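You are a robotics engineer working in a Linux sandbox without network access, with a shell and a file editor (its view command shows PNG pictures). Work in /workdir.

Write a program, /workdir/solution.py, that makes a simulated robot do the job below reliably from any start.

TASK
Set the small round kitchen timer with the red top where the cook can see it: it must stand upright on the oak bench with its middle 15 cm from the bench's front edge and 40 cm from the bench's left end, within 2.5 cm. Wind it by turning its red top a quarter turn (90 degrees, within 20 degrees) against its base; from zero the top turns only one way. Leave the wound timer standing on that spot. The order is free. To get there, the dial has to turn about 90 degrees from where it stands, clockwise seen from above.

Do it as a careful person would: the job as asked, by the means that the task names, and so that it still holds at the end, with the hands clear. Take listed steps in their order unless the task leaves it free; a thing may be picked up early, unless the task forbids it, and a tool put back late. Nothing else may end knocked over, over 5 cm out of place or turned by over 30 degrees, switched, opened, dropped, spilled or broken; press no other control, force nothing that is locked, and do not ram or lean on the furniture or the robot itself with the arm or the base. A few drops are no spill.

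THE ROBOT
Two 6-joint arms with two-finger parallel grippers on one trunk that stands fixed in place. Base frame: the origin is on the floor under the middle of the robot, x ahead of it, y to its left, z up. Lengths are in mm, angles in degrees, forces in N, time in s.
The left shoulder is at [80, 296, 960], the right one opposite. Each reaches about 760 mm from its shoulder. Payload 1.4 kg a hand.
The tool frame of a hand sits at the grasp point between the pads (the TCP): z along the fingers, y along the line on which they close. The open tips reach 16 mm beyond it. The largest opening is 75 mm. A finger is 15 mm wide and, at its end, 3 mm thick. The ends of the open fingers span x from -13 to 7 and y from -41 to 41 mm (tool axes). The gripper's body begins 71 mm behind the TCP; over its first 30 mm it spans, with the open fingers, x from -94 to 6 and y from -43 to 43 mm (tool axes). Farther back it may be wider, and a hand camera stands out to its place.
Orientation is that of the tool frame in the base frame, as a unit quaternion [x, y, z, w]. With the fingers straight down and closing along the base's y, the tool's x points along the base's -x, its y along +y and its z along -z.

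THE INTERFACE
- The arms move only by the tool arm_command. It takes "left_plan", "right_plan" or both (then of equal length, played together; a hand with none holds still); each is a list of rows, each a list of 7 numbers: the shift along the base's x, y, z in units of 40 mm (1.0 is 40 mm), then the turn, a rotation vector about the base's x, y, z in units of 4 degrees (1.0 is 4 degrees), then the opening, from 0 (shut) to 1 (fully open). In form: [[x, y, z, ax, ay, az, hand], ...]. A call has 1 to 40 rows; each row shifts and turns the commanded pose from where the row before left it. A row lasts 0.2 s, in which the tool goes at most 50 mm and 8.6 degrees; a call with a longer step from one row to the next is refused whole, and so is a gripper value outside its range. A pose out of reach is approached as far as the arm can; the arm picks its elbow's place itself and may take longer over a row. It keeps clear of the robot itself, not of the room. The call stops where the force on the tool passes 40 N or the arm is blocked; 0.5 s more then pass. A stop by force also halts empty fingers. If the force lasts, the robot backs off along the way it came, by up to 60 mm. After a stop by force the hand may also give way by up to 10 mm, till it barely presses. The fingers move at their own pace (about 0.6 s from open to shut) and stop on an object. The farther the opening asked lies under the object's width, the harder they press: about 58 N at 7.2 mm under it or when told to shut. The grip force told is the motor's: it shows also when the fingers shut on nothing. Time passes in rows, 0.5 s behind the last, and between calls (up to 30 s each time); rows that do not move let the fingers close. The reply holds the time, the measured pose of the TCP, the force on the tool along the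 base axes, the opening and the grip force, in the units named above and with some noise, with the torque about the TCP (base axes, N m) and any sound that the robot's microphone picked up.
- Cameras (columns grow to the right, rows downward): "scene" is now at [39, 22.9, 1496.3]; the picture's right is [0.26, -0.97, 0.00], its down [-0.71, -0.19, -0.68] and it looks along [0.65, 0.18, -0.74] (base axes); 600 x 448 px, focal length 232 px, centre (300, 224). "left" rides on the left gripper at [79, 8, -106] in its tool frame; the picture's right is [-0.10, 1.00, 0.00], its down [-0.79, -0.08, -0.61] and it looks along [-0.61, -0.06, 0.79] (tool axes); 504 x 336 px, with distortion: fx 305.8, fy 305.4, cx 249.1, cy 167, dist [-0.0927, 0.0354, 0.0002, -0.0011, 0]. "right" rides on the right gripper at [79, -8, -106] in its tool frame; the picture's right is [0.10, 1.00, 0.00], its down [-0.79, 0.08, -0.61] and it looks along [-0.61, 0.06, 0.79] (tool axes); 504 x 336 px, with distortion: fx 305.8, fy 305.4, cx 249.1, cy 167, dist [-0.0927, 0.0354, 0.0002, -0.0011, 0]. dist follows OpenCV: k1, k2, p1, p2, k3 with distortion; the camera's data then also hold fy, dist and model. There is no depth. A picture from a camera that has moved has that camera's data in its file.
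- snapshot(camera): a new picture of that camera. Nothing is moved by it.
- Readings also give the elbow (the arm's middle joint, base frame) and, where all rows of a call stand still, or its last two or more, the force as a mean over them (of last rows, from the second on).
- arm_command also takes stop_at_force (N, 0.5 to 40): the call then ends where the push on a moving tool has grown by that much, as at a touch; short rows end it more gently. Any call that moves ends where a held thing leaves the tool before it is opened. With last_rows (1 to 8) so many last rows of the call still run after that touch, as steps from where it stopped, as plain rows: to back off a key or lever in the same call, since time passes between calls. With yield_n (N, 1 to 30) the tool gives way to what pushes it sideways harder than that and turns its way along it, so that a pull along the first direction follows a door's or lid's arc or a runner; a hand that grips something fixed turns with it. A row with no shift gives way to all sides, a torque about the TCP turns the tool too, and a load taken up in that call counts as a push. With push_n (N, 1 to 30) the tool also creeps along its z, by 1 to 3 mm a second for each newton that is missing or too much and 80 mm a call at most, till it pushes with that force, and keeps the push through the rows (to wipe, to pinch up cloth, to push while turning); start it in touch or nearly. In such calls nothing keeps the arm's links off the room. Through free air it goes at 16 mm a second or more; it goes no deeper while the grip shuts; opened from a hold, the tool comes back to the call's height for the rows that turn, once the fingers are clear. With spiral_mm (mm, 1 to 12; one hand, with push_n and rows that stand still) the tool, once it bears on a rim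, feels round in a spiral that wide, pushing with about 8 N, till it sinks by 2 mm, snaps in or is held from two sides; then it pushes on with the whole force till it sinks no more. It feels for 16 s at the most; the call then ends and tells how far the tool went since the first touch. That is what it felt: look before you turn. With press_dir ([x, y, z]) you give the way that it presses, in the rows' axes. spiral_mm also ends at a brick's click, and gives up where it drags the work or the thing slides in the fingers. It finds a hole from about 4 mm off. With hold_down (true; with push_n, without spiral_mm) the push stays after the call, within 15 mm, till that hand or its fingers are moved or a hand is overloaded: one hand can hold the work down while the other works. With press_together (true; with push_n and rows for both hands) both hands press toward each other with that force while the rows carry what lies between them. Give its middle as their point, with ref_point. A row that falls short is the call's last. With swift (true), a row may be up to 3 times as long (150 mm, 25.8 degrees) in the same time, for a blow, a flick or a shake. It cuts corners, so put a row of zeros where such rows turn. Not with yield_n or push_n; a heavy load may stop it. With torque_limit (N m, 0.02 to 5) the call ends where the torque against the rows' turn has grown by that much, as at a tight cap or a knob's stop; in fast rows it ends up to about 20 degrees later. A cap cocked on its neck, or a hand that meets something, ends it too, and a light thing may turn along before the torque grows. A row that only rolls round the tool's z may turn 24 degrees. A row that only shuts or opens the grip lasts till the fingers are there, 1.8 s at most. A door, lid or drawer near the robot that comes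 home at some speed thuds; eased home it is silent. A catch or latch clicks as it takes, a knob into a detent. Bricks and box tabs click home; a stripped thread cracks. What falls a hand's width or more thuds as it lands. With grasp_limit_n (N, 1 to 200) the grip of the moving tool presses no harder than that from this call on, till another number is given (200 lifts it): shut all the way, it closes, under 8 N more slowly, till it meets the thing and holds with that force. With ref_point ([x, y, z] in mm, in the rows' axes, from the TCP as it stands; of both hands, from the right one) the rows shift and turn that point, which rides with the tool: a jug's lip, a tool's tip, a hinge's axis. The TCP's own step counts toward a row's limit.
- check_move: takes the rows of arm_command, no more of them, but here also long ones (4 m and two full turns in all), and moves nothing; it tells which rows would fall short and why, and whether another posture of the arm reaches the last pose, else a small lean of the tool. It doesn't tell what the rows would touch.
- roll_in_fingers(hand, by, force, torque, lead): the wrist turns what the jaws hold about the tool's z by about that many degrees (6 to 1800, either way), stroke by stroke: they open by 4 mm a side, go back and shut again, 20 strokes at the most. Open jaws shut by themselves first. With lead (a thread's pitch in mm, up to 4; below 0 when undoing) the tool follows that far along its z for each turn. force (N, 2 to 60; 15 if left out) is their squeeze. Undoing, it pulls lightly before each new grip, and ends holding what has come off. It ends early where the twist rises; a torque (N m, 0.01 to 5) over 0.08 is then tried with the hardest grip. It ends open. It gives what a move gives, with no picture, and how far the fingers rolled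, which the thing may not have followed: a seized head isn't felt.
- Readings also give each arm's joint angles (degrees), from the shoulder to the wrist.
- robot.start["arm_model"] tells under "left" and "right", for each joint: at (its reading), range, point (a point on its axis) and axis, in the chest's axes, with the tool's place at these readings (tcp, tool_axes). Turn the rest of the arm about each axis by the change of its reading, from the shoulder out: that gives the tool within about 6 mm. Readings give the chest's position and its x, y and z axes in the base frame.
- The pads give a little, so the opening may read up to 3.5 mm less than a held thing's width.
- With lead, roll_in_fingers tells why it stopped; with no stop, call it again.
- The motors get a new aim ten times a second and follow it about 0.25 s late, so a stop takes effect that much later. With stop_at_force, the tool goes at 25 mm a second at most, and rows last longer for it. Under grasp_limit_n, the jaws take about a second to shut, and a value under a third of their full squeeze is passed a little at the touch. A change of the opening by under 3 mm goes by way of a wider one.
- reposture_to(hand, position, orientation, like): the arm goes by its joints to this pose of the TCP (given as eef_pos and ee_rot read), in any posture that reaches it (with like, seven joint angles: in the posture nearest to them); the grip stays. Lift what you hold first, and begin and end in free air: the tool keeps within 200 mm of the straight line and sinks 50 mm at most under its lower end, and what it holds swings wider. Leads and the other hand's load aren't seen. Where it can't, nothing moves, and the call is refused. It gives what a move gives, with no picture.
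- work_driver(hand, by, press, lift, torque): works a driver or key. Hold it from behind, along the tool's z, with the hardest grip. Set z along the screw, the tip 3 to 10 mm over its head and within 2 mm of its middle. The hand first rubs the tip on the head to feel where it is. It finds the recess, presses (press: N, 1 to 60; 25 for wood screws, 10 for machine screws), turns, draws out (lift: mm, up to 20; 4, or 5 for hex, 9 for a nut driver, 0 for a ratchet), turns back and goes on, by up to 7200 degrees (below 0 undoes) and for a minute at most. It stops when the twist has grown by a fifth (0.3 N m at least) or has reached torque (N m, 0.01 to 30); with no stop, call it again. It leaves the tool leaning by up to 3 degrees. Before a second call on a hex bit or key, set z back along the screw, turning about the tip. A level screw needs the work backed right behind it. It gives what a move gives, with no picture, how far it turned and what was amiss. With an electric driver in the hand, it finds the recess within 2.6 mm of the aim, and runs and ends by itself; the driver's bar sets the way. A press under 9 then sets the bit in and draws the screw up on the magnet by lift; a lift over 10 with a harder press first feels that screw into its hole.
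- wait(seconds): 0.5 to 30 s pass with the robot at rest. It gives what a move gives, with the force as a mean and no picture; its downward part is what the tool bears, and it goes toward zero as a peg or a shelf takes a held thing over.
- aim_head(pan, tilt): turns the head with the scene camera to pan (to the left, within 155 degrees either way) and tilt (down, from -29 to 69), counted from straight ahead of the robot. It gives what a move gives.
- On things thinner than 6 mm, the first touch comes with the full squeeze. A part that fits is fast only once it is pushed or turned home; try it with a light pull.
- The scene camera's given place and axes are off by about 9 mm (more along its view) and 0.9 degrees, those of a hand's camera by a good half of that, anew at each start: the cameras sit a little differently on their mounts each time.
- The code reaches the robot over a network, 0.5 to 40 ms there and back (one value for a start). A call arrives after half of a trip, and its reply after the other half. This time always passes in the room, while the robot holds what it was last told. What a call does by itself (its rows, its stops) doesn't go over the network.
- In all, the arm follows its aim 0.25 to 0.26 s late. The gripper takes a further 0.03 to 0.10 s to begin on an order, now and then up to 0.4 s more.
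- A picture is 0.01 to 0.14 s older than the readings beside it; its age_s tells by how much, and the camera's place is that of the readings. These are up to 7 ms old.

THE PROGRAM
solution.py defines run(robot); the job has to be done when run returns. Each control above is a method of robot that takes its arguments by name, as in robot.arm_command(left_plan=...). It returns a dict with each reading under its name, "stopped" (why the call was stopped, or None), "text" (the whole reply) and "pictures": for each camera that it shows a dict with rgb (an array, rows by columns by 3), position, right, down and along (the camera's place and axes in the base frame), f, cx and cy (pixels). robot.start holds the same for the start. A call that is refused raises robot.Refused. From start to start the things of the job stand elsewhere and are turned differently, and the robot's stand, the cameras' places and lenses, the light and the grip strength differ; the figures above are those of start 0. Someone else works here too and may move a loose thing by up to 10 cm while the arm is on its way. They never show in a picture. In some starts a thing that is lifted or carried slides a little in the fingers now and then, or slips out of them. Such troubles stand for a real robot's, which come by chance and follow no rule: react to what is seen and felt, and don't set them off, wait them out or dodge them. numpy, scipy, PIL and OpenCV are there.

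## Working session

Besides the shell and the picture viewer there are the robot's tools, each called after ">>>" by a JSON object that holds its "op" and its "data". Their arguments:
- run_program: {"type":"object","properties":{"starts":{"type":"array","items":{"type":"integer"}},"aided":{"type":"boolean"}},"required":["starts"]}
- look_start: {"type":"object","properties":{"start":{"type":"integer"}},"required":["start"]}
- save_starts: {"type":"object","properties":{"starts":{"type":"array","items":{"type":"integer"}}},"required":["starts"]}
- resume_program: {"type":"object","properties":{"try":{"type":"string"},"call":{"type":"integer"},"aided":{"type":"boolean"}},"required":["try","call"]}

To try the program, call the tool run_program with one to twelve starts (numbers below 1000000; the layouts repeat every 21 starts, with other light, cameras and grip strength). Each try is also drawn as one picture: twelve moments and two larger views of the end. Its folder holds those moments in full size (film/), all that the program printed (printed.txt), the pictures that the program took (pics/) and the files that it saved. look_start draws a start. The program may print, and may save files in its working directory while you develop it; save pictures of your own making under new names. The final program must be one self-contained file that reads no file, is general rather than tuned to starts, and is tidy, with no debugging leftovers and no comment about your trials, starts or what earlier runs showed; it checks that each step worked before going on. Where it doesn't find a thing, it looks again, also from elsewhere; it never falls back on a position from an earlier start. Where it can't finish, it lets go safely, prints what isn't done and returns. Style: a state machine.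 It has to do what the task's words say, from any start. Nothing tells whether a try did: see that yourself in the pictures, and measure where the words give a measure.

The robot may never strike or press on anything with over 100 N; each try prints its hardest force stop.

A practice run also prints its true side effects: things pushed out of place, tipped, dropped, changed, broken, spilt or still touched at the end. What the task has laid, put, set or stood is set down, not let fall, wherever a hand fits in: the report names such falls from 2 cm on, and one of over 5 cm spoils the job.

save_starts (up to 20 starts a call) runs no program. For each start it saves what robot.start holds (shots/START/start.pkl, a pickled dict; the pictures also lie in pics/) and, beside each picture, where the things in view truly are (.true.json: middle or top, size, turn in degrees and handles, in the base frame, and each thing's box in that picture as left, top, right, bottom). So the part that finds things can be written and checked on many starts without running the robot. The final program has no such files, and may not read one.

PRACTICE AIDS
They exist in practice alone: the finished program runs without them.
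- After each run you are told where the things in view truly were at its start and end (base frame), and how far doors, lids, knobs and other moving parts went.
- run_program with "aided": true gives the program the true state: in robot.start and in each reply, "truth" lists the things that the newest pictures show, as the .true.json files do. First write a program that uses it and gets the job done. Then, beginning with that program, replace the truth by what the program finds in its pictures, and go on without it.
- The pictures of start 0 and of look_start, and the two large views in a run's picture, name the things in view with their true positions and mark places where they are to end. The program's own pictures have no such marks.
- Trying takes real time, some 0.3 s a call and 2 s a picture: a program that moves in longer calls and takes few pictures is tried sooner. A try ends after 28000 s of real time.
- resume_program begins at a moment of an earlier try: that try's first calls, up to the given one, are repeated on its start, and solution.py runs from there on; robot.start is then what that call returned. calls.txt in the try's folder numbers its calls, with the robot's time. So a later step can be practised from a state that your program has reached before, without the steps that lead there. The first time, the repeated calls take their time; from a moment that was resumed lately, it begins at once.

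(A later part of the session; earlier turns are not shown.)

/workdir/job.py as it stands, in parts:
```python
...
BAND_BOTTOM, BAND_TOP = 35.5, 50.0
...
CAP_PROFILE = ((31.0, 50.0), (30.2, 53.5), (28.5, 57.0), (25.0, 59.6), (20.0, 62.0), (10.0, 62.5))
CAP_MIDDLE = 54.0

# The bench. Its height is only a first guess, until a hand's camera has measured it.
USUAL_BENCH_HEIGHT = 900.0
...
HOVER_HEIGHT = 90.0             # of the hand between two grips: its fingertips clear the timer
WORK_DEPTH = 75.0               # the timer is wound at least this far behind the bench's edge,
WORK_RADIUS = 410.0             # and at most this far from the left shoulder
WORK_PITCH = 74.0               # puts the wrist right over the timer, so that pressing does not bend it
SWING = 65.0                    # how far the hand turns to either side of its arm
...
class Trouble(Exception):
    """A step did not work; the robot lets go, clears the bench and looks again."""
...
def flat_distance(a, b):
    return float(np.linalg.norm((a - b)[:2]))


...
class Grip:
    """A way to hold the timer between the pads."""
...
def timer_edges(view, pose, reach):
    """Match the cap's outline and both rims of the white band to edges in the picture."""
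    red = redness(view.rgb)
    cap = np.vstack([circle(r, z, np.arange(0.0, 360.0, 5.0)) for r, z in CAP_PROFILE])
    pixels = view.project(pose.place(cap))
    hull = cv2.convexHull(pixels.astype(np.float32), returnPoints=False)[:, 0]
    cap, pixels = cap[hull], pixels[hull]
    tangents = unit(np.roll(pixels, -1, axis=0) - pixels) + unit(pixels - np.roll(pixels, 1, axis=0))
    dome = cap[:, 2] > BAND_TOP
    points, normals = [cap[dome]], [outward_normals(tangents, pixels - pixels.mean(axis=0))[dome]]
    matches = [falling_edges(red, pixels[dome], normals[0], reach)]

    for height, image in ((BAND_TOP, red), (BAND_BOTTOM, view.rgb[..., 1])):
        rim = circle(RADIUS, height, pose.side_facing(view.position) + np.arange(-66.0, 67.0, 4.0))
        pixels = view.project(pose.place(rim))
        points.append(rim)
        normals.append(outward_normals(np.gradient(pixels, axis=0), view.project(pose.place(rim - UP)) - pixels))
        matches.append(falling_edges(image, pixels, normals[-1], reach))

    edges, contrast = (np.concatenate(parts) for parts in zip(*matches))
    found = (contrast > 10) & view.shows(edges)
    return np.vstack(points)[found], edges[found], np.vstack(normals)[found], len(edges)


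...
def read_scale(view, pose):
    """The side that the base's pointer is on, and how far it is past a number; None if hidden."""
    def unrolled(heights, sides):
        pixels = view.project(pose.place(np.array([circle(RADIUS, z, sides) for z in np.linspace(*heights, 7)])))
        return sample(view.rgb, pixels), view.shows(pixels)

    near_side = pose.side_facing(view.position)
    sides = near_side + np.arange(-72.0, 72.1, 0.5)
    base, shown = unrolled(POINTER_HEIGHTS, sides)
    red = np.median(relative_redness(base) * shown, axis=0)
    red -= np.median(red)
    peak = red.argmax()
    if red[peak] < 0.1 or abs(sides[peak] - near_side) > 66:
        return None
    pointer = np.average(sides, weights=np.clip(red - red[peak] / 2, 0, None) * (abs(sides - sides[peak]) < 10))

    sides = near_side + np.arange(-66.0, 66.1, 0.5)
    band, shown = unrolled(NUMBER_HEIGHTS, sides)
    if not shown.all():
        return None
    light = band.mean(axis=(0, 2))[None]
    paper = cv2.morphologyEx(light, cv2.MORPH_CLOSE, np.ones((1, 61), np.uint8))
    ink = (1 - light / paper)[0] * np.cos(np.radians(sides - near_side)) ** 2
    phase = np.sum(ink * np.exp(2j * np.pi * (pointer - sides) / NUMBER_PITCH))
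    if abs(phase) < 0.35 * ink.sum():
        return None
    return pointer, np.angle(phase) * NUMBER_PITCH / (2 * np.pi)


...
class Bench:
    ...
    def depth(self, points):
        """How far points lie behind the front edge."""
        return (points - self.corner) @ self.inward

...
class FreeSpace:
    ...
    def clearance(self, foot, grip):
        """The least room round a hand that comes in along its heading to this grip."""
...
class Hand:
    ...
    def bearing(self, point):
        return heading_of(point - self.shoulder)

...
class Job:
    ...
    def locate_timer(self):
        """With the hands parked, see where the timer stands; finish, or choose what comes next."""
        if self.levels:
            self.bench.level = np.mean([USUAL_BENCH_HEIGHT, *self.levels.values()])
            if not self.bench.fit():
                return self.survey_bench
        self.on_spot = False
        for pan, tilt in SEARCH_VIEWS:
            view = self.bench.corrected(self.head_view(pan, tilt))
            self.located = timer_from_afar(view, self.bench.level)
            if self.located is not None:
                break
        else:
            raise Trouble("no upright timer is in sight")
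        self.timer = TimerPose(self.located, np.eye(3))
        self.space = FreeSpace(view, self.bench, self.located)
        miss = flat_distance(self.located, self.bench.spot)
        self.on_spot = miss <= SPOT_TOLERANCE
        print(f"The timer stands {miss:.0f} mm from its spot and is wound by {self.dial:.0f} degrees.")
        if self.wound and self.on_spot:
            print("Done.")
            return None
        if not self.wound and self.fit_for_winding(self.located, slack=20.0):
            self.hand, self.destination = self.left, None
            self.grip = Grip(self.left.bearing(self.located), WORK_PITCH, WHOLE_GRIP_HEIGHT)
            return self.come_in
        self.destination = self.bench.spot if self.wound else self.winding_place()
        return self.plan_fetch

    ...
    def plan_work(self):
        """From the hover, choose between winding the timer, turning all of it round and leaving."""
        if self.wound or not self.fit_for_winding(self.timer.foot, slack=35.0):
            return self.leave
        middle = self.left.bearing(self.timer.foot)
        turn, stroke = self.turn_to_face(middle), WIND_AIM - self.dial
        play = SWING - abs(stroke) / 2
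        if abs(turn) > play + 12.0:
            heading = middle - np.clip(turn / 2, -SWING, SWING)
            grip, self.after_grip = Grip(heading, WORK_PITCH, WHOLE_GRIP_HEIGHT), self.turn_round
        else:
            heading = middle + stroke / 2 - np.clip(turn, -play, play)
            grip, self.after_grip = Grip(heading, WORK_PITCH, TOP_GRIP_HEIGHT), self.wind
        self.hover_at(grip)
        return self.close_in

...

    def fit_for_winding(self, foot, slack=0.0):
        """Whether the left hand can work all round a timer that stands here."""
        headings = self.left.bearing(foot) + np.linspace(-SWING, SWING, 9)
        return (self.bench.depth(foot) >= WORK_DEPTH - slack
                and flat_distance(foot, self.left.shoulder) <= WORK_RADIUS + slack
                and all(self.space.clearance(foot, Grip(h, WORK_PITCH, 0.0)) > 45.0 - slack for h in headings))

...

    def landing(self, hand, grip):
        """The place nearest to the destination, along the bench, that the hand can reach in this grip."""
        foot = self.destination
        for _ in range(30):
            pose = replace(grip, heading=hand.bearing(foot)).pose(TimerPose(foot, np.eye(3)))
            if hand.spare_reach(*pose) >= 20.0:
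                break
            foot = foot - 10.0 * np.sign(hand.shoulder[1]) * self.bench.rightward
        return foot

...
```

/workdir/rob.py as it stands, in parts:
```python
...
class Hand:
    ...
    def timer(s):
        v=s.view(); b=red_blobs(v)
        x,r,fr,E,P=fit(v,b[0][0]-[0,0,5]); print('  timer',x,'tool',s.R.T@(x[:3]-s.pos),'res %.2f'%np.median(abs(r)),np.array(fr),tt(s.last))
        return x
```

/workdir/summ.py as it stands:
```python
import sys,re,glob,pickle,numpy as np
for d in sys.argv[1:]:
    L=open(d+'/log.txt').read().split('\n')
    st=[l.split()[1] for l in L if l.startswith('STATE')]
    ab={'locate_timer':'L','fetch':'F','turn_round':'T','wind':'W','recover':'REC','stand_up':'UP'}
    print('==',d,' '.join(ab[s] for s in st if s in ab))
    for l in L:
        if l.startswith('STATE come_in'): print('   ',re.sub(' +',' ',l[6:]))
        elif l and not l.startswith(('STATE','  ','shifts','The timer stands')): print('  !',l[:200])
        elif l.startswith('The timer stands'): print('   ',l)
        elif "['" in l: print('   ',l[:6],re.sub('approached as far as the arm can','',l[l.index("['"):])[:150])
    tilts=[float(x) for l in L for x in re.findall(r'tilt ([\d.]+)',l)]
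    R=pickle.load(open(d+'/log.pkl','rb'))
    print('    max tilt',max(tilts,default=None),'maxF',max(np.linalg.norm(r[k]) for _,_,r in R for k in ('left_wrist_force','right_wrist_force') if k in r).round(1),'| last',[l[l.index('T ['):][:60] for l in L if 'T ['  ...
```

```bash
cd /workdir && python3 - <<'EOF'
s=open('job.py').read()
def rep(a,b,n=1):
    global s
    assert s.count(a)==n,(a,s.count(a)); s=s.replace(a,b)
rep('''    dome = cap[:, 2] > BAND_TOP
''','''    dome = (cap[:, 2] > BAND_TOP) & (cap[:, 2] < CAP_FLAT)
''')
rep('''CAP_MIDDLE = 54.0
''','''CAP_MIDDLE = 54.0
CAP_FLAT = 61.0                 # above this the cap is flat and glossy, and mirrors the room
''')
rep('''WORK_DEPTH = 75.0               # the timer is wound at least this far behind the bench's edge,
WORK_RADIUS = 410.0             # and at most this far from the left shoulder
''','''WORK_DEPTH = 75.0               # the timer is best wound at least this far behind the bench's edge,
WORK_RADIUS = 410.0             # at most this far from the left shoulder,
WORK_ROOM = 45.0                # and with this much room round the hand
''')
rep('''self.fit_for_winding(self.located, slack=20.0):''','''self.awkwardness(self.located) <= 20.0:''')
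rep('''not self.fit_for_winding(self.timer.foot, slack=35.0):''','''self.awkwardness(self.timer.foot) > 35.0:''')
a=s.index('    def fit_for_winding'); b=s.index('    def landing')
s=s[:a]+'''    def awkwardness(self, foot):
        """By how much a timer that stands here is too near the edge, too far off or too hemmed in for winding."""
        headings = self.left.bearing(foot) + np.linspace(-SWING, SWING, 9)
        room = min(self.space.clearance(foot, Grip(h, WORK_PITCH, 0.0)) for h in headings)
        return max(0.0, WORK_DEPTH - self.bench.depth(foot), flat_distance(foot, self.left.shoulder) - WORK_RADIUS,
                   WORK_ROOM - room)

    def winding_place(self):
        """A place near the spot where the left hand can work all round the timer."""
        spot = self.bench.spot
        places = [spot - forward * self.bench.inward - leftward * self.bench.rightward
                  for forward in range(0, 91, 15) for leftward in range(-100, 250, 15)]
        best = min(places, key=lambda place: self.awkwardness(place) + 0.08 * flat_distance(place, spot))
        if self.awkwardness(best) > 20.0:
            raise Trouble("there is no room to wind the timer")
        return best

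'''+s[b:]
rep("abs(sides[peak] - near_side) > 66:","abs(sides[peak] - near_side) > 60:")
open('job.py','w').write(s)
EOF
python3 -c "import job"; cmp solution.py dev_solution.py && echo same
```

```text
same
```

>>> {"op": "run_program", "data": {"starts": [1,14,7,8], "aided": true}}

```text
start 1: the program ran to its end; ended at 148 s after 133 calls; force stops 0; side effects: none; picture: runs/012_start1/film.png
truly, at the start (base frame, mm): kitchen timer middle [542.0, -230.0, 921.0], turned -90.0 degrees; oak bench middle [770.0, -420.0, 887.0], turned -90.0 degrees; dial middle [542.0, -230.0, 952.0], turned to 0.0 degrees (shut 0.0, open 355.0); top drawer middle [617.0, -400.0, 779.0], slid to 0.0 (shut 0.0, open 475.0); pepper mill middle [672.0, -350.0, 981.0], turned -90.0 degrees; bench cupboard door middle [419.0, 187.0, 510.0], turned to 0.0 degrees (shut 0.0, open 108.0); second drawer middle [617.0, -400.0, 635.0], slid to 0.0 (shut 0.0, open 475.0); pepper mill head middle [672.0, -350.0, 1087.0], turned to 0.0 degrees (shut 0.0, open 360.0); kettle switch middle [723.0, 253.0, 942.0], turned to 0.0 degrees (shut 0.0, open 14.0)
truly, at the end (base frame, mm): kitchen timer middle [550.0, 93.0, 921.0], turned -120.0 degrees; oak bench middle [770.0, -420.0, 887.0], turned -90.0 degrees; dial middle [550.0, 93.0, 952.0], turned to 88.8 degrees (shut 0.0, open 355.0)
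truly, parts that move: dial turns from 0 (shut) to 355 (open) degrees: 0 at the start, 0 to 94.6 on the way, 88.8 at the end; top drawer slides from 0 (shut) to 475 (open) mm: 0 at the start, 0 to 0 on the way, 0 at the end; bench cupboard door turns from 0 (shut) to 108 (open) degrees: 0 at the start, 0 to 0 on the way, 0 at the end; second drawer slides from 0 (shut) to 475 (open) mm: 0 at the start, 0 to 0 on the way, 0 at the end; pepper mill head turns from 0 (shut) to 360 (open) degrees: 0 at the start, 0 to 0 on the way, 0 at the end; kettle switch turns from 0 (shut) to 14 (open) degrees: 0 at the start, 0 to 0 on the way, 0 at the end; toaster browning dial turns from 0 (shut) to 250 (open) degrees: 100 at the start, 100 to 100 on the way, 100 at the end; toaster cancel button slides from 0 (shut) to 2 (open) mm: -0 at the start, -0 to -0 on the way, -0 at the end

start 14: the program ran to its end; ended at 122 s after 105 calls; force stops 0; side effects: none; picture: runs/012_start14/film.png
truly, at the start (base frame, mm): kitchen timer middle [653.0, -267.0, 921.0], turned -170.0 degrees; oak bench middle [770.0, -320.0, 887.0], turned -90.0 degrees; dial middle [653.0, -267.0, 952.0], turned to 0.0 degrees (shut 0.0, open 355.0); top drawer middle [617.0, -300.0, 779.0], slid to 0.0 (shut 0.0, open 475.0); bench cupboard door middle [419.0, 287.0, 510.0], turned to 0.0 degrees (shut 0.0, open 108.0); second drawer middle [617.0, -300.0, 635.0], slid to 0.0 (shut 0.0, open 475.0); kettle switch middle [723.0, 353.0, 942.0], turned to 0.0 degrees (shut 0.0, open 14.0); toaster browning dial middle [702.0, 100.0, 942.0], turned to 100.0 degrees (shut 0.0, open 250.0)
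truly, at the end (base frame, mm): kitchen timer middle [542.0, 195.0, 921.0], turned -129.0 degrees; oak bench middle [770.0, -320.0, 887.0], turned -90.0 degrees; dial middle [542.0, 195.0, 952.0], turned to 86.1 degrees (shut 0.0, open 355.0); dishwasher power button middle [412.0, -805.0, 771.0], slid to -0.0 (shut 0.0, open 2.0)
truly, parts that move: dial turns from 0 (shut) to 355 (open) degrees: 0 at the start, 0 to 94.4 on the way, 86.1 at the end; top drawer slides from 0 (shut) to 475 (open) mm: 0 at the start, 0 to 0 on the way, 0 at the end; bench cupboard door turns from 0 (shut) to 108 (open) degrees: 0 at the start, 0 to 0 on the way, 0 at the end; second drawer slides from 0 (shut) to 475 (open) mm: 0 at the start, 0 to 0 on the way, 0 at the end; kettle switch turns from 0 (shut) to 14 (open) degrees: 0 at the start, 0 to 0 on the way, 0 at the end; toaster browning dial turns from 0 (shut) to 250 (open) degrees: 100 at the start, 100 to 100 on the way, 100 at the end; pepper mill head turns from 0 (shut) to 360 (open) degrees: -0 at the start, -0 to -0 on the way, -0 at the end; kitchen scale tare button slides from 0 (shut) to 2 (open) mm: -0 at the start, -0 to -0 on the way, -0 at the end

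start 7: the program ran to its end; ended at 156 s after 139 calls; force stops 0; side effects: none; picture: runs/012_start7/film.png
truly, at the start (base frame, mm): kitchen timer middle [568.0, -125.0, 921.0], turned -49.0 degrees; oak bench middle [670.0, -320.0, 887.0], turned -90.0 degrees; dial middle [568.0, -125.0, 952.0], turned to 0.0 degrees (shut 0.0, open 355.0); kettle switch middle [623.0, 353.0, 942.0], turned to 0.0 degrees (shut 0.0, open 14.0); toaster browning dial middle [602.0, 100.0, 942.0], turned to 100.0 degrees (shut 0.0, open 250.0); kitchen scale tare button middle [569.0, -576.0, 923.0], slid to -0.0 (shut 0.0, open 2.0); top drawer middle [517.0, -300.0, 779.0], slid to 0.0 (shut 0.0, open 475.0); kettle middle [720.0, 377.0, 1018.0], turned -90.0 degrees; dishwasher power button middle [312.0, -805.0, 771.0], slid to -0.0 (shut 0.0, open 2.0); kettle lid middle [721.0, 405.0, 1119.0], turned to -0.0 degrees (shut 0.0, open 82.0); toaster lever middle [711.0, 130.0, 1030.0], slid to -0.0 (shut 0.0, open 76.0); kettle base middle [720.0, 408.0, 915.0], turned -90.0 degrees; kitchen scale middle [660.0, -530.0, 913.0], turned -96.0 degrees
truly, at the end (base frame, mm): kitchen timer middle [443.0, 192.0, 921.0], turned -107.0 degrees; oak bench middle [670.0, -320.0, 887.0], turned -90.0 degrees; dial middle [443.0, 192.0, 952.0], turned to 90.1 degrees (shut 0.0, open 355.0); dishwasher power button middle [312.0, -805.0, 771.0], slid to -0.0 (shut 0.0, open 2.0); kitchen scale tare button middle [569.0, -576.0, 923.0], slid to -0.0 (shut 0.0, open 2.0); dishwasher program dial middle [303.0, -865.0, 777.0], turned to 0.0 degrees (shut 0.0, open 240.0)
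truly, parts that move: dial turns from 0 (shut) to 355 (open) degrees: 0 at the start, 0 to 93.3 on the way, 90.1 at the end; kettle switch turns from 0 (shut) to 14 (open) degrees: 0 at the start, 0 to 0 on the way, 0 at the end; toaster browning dial turns from 0 (shut) to 250 (open) degrees: 100 at the start, 100 to 100 on the way, 100 at the end; kitchen scale tare button slides from 0 (shut) to 2 (open) mm: -0 at the start, -0 to -0 on the way, -0 at the end; top drawer slides from 0 (shut) to 475 (open) mm: 0 at the start, 0 to 0 on the way, 0 at the end; dishwasher power button slides from 0 (shut) to 2 (open) mm: -0 at the start, -0 to -0 on the way, -0 at the end; kettle lid turns from 0 (shut) to 82 (open) degrees: -0 at the start, -0 to -0 on the way, -0 at the end; toaster lever slides from 0 (shut) to 76 (open) mm: -0 at the start, -0 to -0 on the way, -0 at the end

start 8: the program ran to its end; ended at 149 s after 138 calls; force stops 0; side effects: none; picture: runs/012_start8/film.png
truly, at the start (base frame, mm): kitchen timer middle [557.0, -334.0, 921.0], turned -2.0 degrees; oak bench middle [670.0, -370.0, 887.0], turned -90.0 degrees; dial middle [557.0, -334.0, 952.0], turned to 0.0 degrees (shut 0.0, open 355.0); kettle switch middle [623.0, 303.0, 942.0], turned to 0.0 degrees (shut 0.0, open 14.0); top drawer middle [517.0, -350.0, 779.0], slid to 0.0 (shut 0.0, open 475.0); toaster browning dial middle [602.0, 50.0, 942.0], turned to 100.0 degrees (shut 0.0, open 250.0); kettle middle [720.0, 327.0, 1018.0], turned -90.0 degrees; kettle lid middle [721.0, 355.0, 1119.0], turned to -0.0 degrees (shut 0.0, open 82.0); kettle base middle [720.0, 358.0, 915.0], turned -90.0 degrees
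truly, at the end (base frame, mm): kitchen timer middle [432.0, 142.0, 921.0], turned -115.0 degrees; oak bench middle [670.0, -370.0, 887.0], turned -90.0 degrees; dial middle [432.0, 142.0, 952.0], turned to 91.8 degrees (shut 0.0, open 355.0); kitchen scale tare button middle [569.0, -626.0, 923.0], slid to -0.0 (shut 0.0, open 2.0); dishwasher power button middle [312.0, -855.0, 771.0], slid to -0.0 (shut 0.0, open 2.0)
truly, parts that move: dial turns from 0 (shut) to 355 (open) degrees: 0 at the start, 0 to 93 on the way, 91.8 at the end; kettle switch turns from 0 (shut) to 14 (open) degrees: 0 at the start, 0 to 0 on the way, 0 at the end; top drawer slides from 0 (shut) to 475 (open) mm: 0 at the start, 0 to 0 on the way, 0 at the end; toaster browning dial turns from 0 (shut) to 250 (open) degrees: 100 at the start, 100 to 100 on the way, 100 at the end; kettle lid turns from 0 (shut) to 82 (open) degrees: -0 at the start, -0 to -0 on the way, -0 at the end; kitchen scale tare button slides from 0 (shut) to 2 (open) mm: -0 at the start, -0 to -0 on the way, -0 at the end; pepper mill head turns from 0 (shut) to 360 (open) degrees: -0 at the start, -0 to -0 on the way, -0 at the end; second drawer slides from 0 (shut) to 475 (open) mm: 0 at the start, 0 to 0 on the way, 0 at the end
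```

```bash
cd /workdir && python3 summ.py runs/012_start*
```

```text
== runs/012_start1 L F L T W L F L
    The timer stands 324 mm from its spot and is wound by 0 degrees.
    come_in [ 8.3 26. 52.5 -5.5] right
    The timer stands 182 mm from its spot and is wound by 9 degrees.
    come_in [-5.4 74. 40. 3. ] left
    The timer stands 185 mm from its spot and is wound by 95 degrees.
    come_in [-4.9 55. 40. 2. ] left
    The timer stands 9 mm from its spot and is wound by 90 degrees.
  ! Done.
    max tilt 4.0 maxF 18.5 | last ['T [550, 93, 921] yaw -120 tilt 0 dial 88.8'] ['spot [540.8  88.7 907.2] d']
== runs/012_start14 L F L W L F L
    The timer stands 476 mm from its spot and is wound by 0 degrees.
    come_in [ 2.9 28. 48. -4. ] right
    The timer stands 93 mm from its spot and is wound by 0 degrees.
    come_in [-6.6 74. 40. 3. ] left
    The timer stands 93 mm from its spot and is wound by 96 degrees.
    come_in [-6.6 55. 40. 2. ] left
    The timer stands 4 mm from its spot and is wound by 87 degrees.
  ! Done.
    max tilt 5.0 maxF 13.9 | last ['T [542, 195, 921] yaw -129 tilt 0 dial 86.1'] ['spot [542.2 191.1 901.3] d']
== runs/012_start7 L REC L F L T W L F L
    The timer stands 342 mm from its spot and is wound by 0 degrees.
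    come_in [18.7 40. 40. 2. ] right
  ! come_in: the timer is 69 mm from where it was
    The timer stands 413 mm from its spot and is wound by 0 degrees.
    come_in [12.5 40. 40. 2. ] right
    The timer stands 8 mm from its spot and is wound by 0 degrees.
    come_in [-14.1 74. 40. 3. ] left
    The timer stands 14 mm from its spot and is wound by 94 degrees.
    come_in [-13.6 55. 40. 2. ] left
    The timer stands 3 mm from its spot and is wound by 91 degrees.
  ! Done.
    max tilt 3.0 maxF 11.8 | last ['T [443, 192, 921] yaw -107 tilt 0 dial 90.1'] ['spot [447.6 193.7 897.7] d']
== runs/012_start8 L F L T T W L
    The timer stands 494 mm from its spot and is wound by 0 degrees.
    come_in [-4.5 50. 40. 2. ] right
    The timer stands 13 mm from its spot and is wound by 0 degrees.
    come_in [-22.5 74. 40. 3. ] left
    The timer stands 10 mm from its spot and is wound by 94 degrees.
  ! Done.
    max tilt 5.0 maxF 13.6 | last ['T [432, 142, 921] yaw -115 tilt 0 dial 91.8'] ['spot [443.1 139.1 901.3] d']
```

View /workdir/runs/012_start1/film.png

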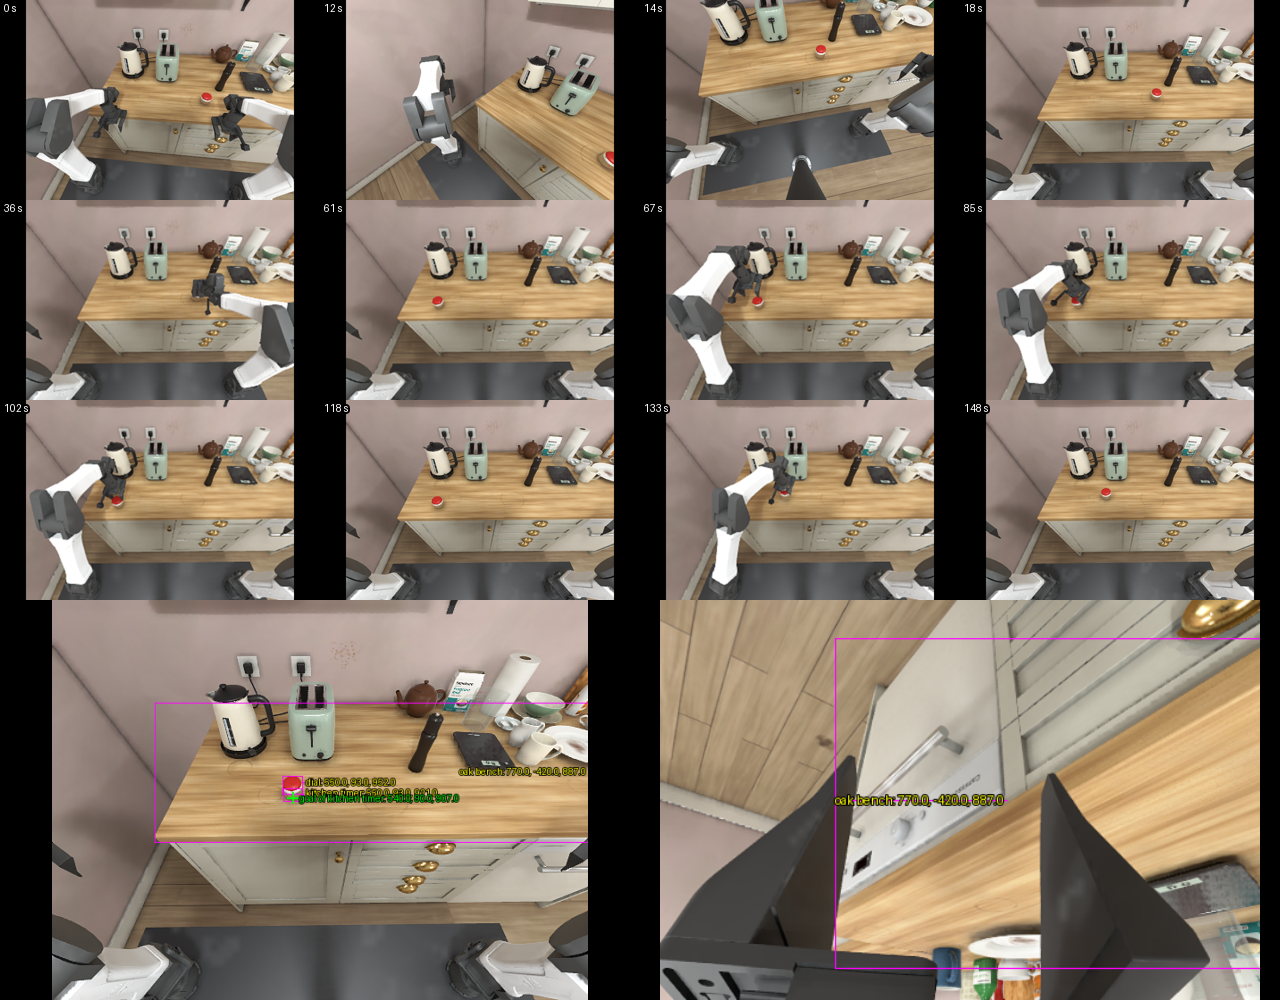

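```bash
cd /workdir && awk '/STATE wind/{f=1} f' runs/012_start14/log.txt | cut -c1-230; echo; grep -n "SEE" runs/012_start1/log.txt | head -9 | cut -c1-220
```

```text
STATE wind [25. 74. 58.  3.] left
  #63 SEE [473.4 253.8 900. ] lean [-0.6  3.2] off [0.3 0.3 1.7] read True ptr 157 dial 1.6 
  #64 75.4 l rows 2 aim [476.  252.2 934.6] err [ 2.3  3.2 21.2] F [-5.5, 0.5, 5.8] gap 60.5 T [474, 252, 922] yaw -114 tilt 1 dial 1.4  
  #65 77.2 l rows 6 aim [476.2 251.4 934.6] err [ 1.5  2.4 21.2] F [7.8, -1.3, 11.4] gap 60.5 T [474, 252, 922] yaw -114 tilt 1 dial 24.9  
  #66 SEE [472.9 253.1 899.8] lean [-0.6  2.6] off [0.6 1.1 1.8] read True ptr 158 dial 24.7 
  #67 79.1 l rows 6 aim [476.1 250.4 934.6] err [ 0.   1.7 21.4] F [-5.6, -0.7, 6.5] gap 60.5 T [474, 252, 922] yaw -114 tilt 2 dial 48.5  
  #68 SEE [471.6 252.4 899.5] lean [-0.1  2.4] off [-0.   1.8  1.4] read True ptr 158 dial 49.0 
  #69 80.9 l rows 6 aim [475.8 249.6 934.7] err [-1.4  1.8 21.9] F [3.7, -1.1, 10.3] gap 60.5 T [474, 252, 922] yaw -114 tilt 2 dial 72  
  #70 SEE [470.5 252.5 900.3] lean [0.3 2.2] off [-0.8  2.2  1.5] read True ptr 158 dial 72.7 
  #71 82.7 l rows 6 aim [475.3 249.  934.7] err [-2.8  2.3 22.2] F [-6.5, -0.4, 5.4] gap 60.5 T [474, 252, 922] yaw -115 tilt 2 dial 94  
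  #72 SEE [469.6 253.  900.3] lean [0.7 2. ] off [-1.4  2.5  1.3] read True ptr 160 dial 96.2 
  #73 83.7 l rows 2 aim [475.3 249.  944.7] err [-2.4  2.4 12.4] F [-6.4, -0.2, 0.5] gap 60.5 T [474, 252, 922] yaw -115 tilt 2 dial 94.4  
  #74 85.0 l rows 3 aim [475.3 249.  944.7] err [-0.9  2.3  8.7] F [-4.0, 0.2, 0.6] gap 75.0 T [474, 252, 921] yaw -114 tilt 0 dial 94  
STATE step_back [25. 74. 58.  3.] left
  #75 86.5 l rows 5 aim [472.3 261.5 996. ] err [-0.3  3.1  3. ] F [-7.0, -0.2, -3.0] gap 75.0 T [474, 252, 921] yaw -114 tilt 0 dial 93.9  
  #76 SEE [466.3 253.1 899.8] lean [0.7 4.4] off [ 10.7  -2.6 -41.6] read True ptr 160 dial 96.3 
STATE find_pointer [25. 74. 58.  3.] left
STATE plan_work [25. 74. 58.  3.] left
STATE leave [25. 74. 58.  3.] left
  #77 89.8 l rows 13 aim [ 472.   264.6 1034. ] err [ 3.5  5.6 -3.3] F [-2.7, 1.3, -3.4] gap 75.0 T [474, 252, 921] yaw -114 tilt 0 dial 93.5  
  #78 93.8 l rows 17 aim [ 190.   525.1 1044. ] err [2.6 3.1 0.3] F [0.1, -3.0, -2.3] gap 75.0 T [474, 252, 921] yaw -114 tilt 0 dial 93.1  
STATE locate_timer [25. 74. 58.  3.] left
The timer stands 93 mm from its spot and is wound by 96 degrees.
  LOC [472.8 252.2 902.7] spot [541.3 189.9 902.7] dest [541.3 189.9 902.7] mount [ 1.2  3.8 22.6  0.1  0.6 -0.1] 10 T [474, 252, 921] yaw -114 tilt 0 dial 93
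STATE plan_fetch [25. 74. 58.  3.] left
STATE come_in [-6.6 55.  40.   2. ] left
  #81 99.0 l rows 16 aim [ 419.2  258.4 1032.7] err [-2.9  3.2 -1.7] F [-3.4, 0.7, -2.9] gap 75.0 T [474, 252, 921] yaw -114 tilt 0 dial 92.6  
  #82 99.7 l rows 1 aim [ 419.2  258.4 1022.7] err [0.9 1.4 5. ] F [-0.7, 0.2, 2.0] gap 75.0 T [474, 252, 921] yaw -114 tilt 0 dial 92.5  
  #83 SEE [470.  250.6 890.2] lean [-1.   4.2] off [ 55.4  -2.7 -97.8] read False ptr None dial 96.3 
  #84 101.0 l rows 4 aim [443.8 256.  982.2] err [-1.7  0.9  2.3] F [-4.2, 0.2, -0.8] gap 75.0 T [474, 252, 921] yaw -114 tilt 0 dial 92.4  
  #85 SEE [471.2 252.7 893.1] lean [-1.   4.3] off [ 34.3   0.3 -51.7] read True ptr 158 dial 92.4 
STATE close_in [-6.6 55.  40.   2. ] left
  #86 102.6 l rows 5 aim [462.6 253.8 956.3] err [0.4 1.5 5.6] F [-0.5, -1.4, 2.0] gap 75.0 T [474, 252, 921] yaw -114 tilt 0 dial 92.2  
  #87 SEE [472.2 252.1 894.7] lean [-1.   4.1] off [ 14.2  -1.2 -27.4] read True ptr 158 dial 92.6 
  #88 104.2 l rows 5 aim [476.7 252.1 928.9] err [-0.1  1.4  6.8] F [-3.3, 1.0, 0.5] gap 75.0 T [474, 252, 921] yaw -114 tilt 0 dial 92.1  
  #89 SEE [473.5 251.8 896. ] lean [-1.2  4.1] off [ 1.9 -0.8  0. ] read True ptr 157 dial 93.4 
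  #90 105.5 l rows 3 aim [476.7 252.1 928.9] err [-0.1  1.1  6.6] F [-1.6, 1.1, 1.1] gap 61.1 T [474, 253, 921] yaw -114 tilt 0 dial 92  
STATE fetch [-6.6 55.  40.   2. ] left
  #91 SEE [474.3 252.4 893.6] lean [-0.6  6.8] off [ 4.5 -0.1 -2.4] read True ptr 157 dial 92.4 
  #92 106.5 l rows 2 aim [478.9 252.9 951.3] err [-7.3  0.5 -5.4] F [-6.6, 0.9, -3.7] gap 61.1 T [467, 253, 931] yaw -114 tilt 5 dial 92  
  #93 109.0 l rows 7 aim [546.6 190.  951.3] err [-2.8  5.3  3. ] F [-5.4, 2.3, 0.0] gap 56.8 T [528, 198, 921] yaw -127 tilt 0 dial 89.4  
  #94 SEE [526.2 196.  898.5] lean [-0.7  4.2] off [-12.7  -0.6 -16.1] read True ptr 145 dial 89.2 
  #95 109.9 l rows 2 aim [559.6 188.9 951.3] err [-3.1  3.5  2.9] F [-12.1, 2.8, -0.5] gap 56.8 T [541, 195, 921] yaw -128 tilt 0 dial 88  
  #96 110.6 l rows 1 aim [559.6 188.9 949.4] err [-3.   3.5  4.9] F [-10.6, 3.0, -1.1] gap 56.9 T [541, 195, 921] yaw -128 tilt 0 dial 87.9  
  #97 111.3 l rows 1 aim [559.6 188.9 945.4] err [-2.4  3.5  8.7] F [0.2, -0.3, 2.4] gap 56.9 T [542, 195, 921] yaw -129 tilt 0 dial 87.2  
  #98 112.1 l rows 1 aim [559.6 188.9 949.4] err [-2.3  3.3  4.8] F [-6.4, 2.7, 0.4] gap 56.9 T [542, 195, 921] yaw -129 tilt 0 dial 87.1  
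  #99 113.4 l rows 3 aim [559.6 188.9 949.4] err [-2.3  3.2  4.8] F [-4.5, 2.4, -1.4] gap 74.8 T [542, 195, 921] yaw -129 tilt 0 dial 87  
STATE step_back [-6.6 55.  40.   2. ] left
  #100 114.7 l rows 4 aim [540.3 194.9 992. ] err [ 1.   2.1 -6.5] F [-2.4, 0.4, -3.8] gap 74.8 T [542, 195, 921] yaw -129 tilt 0 dial 86.8  
  #101 SEE [538.9 194.5 897.5] lean [-0.7  4. ] off [  2.7  -2.  -48.2] read True ptr 142 dial 86.6 
STATE leave [-6.6 55.  40.   2. ] left
  #102 115.8 l rows 3 aim [ 511.3  200.5 1032.7] err [ 2.2  2.3 -6.8] F [-2.0, 1.6, -2.2] gap 74.8 T [542, 195, 921] yaw -129 tilt 0 dial 86.7  
  #103 120.4 l rows 20 aim [ 190.   525.1 1042.7] err [-0.3 -1.   0.4] F [-0.6, -3.6, -3.6] gap 74.8 T [542, 195, 921] yaw -129 tilt 0 dial 86.3  
STATE locate_timer [-6.6 55.  40.   2. ] left
The timer stands 4 mm from its spot and is wound by 87 degrees.
Done.
  LOC [542.7 195.4 901.3] spot [542.2 191.1 901.3] dest [541.3 189.9 902.7] mount [ 1.2  3.8 22.9  0.1  0.6 -0.1] 10 T [542, 195, 921] yaw -129 tilt 0 dial 86.1
shifts {'left': [array([ 0.5,  2. , -8.2])], 'right': [array([ 1.2,  0.5, -1.1])]} [ 0.2  1.9 -8. ] [ 1.3  0.4 -1.2] {'right': np.float64(907.9992066656088), 'left': np.float64(895.9550384225953)}

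15:  #21 SEE [ 548.5 -225.6  918.7] lean [ 2.7 -1.6] off [133.3   5.2 -49.8] read False ptr None dial 0.0 
17:  #23 SEE [ 548.5 -226.7  917.1] lean [ 3.  -1.9] off [ 79.8   1.5 -34. ] read True ptr 179 dial 0.7 
20:  #25 SEE [ 546.4 -226.1  915.2] lean [ 2.9 -2.1] off [ 25.4   3.3 -14.8] read True ptr 178 dial -3.3 
24:  #29 SEE [ 544.8 -224.7  914.3] lean [ 2.9 -2.4] off [-4.   0.8 -4. ] read True ptr 179 dial 0.2 
27:  #31 SEE [ 545.  -224.9  914.4] lean [ 3.1 -2.3] off [-4.1  0.4 -3.8] read True ptr 178 dial -0.5 
34:  #38 SEE [467.  258.2 928.1] lean [ 2.  -1.1] off [-2.8  4.5 -6.4] read True ptr -136 dial -0.5 
42:  #45 SEE [476.9 270.  925.5] lean [4.4 0.6] off [ 68.6   2.3 -23.9] read True ptr -126 dial 9.5 
53:  #54 SEE [485.7 253.5 904.8] lean [-1.3 -1.3] off [ 30.1 -10.4 -83.8] read False ptr None dial 9.5 
55:  #56 SEE [485.3 254.3 904.6] lean [-1.5 -1.6] off [ 13.8  -5.6 -55. ] read False ptr None dial 9.5 
```

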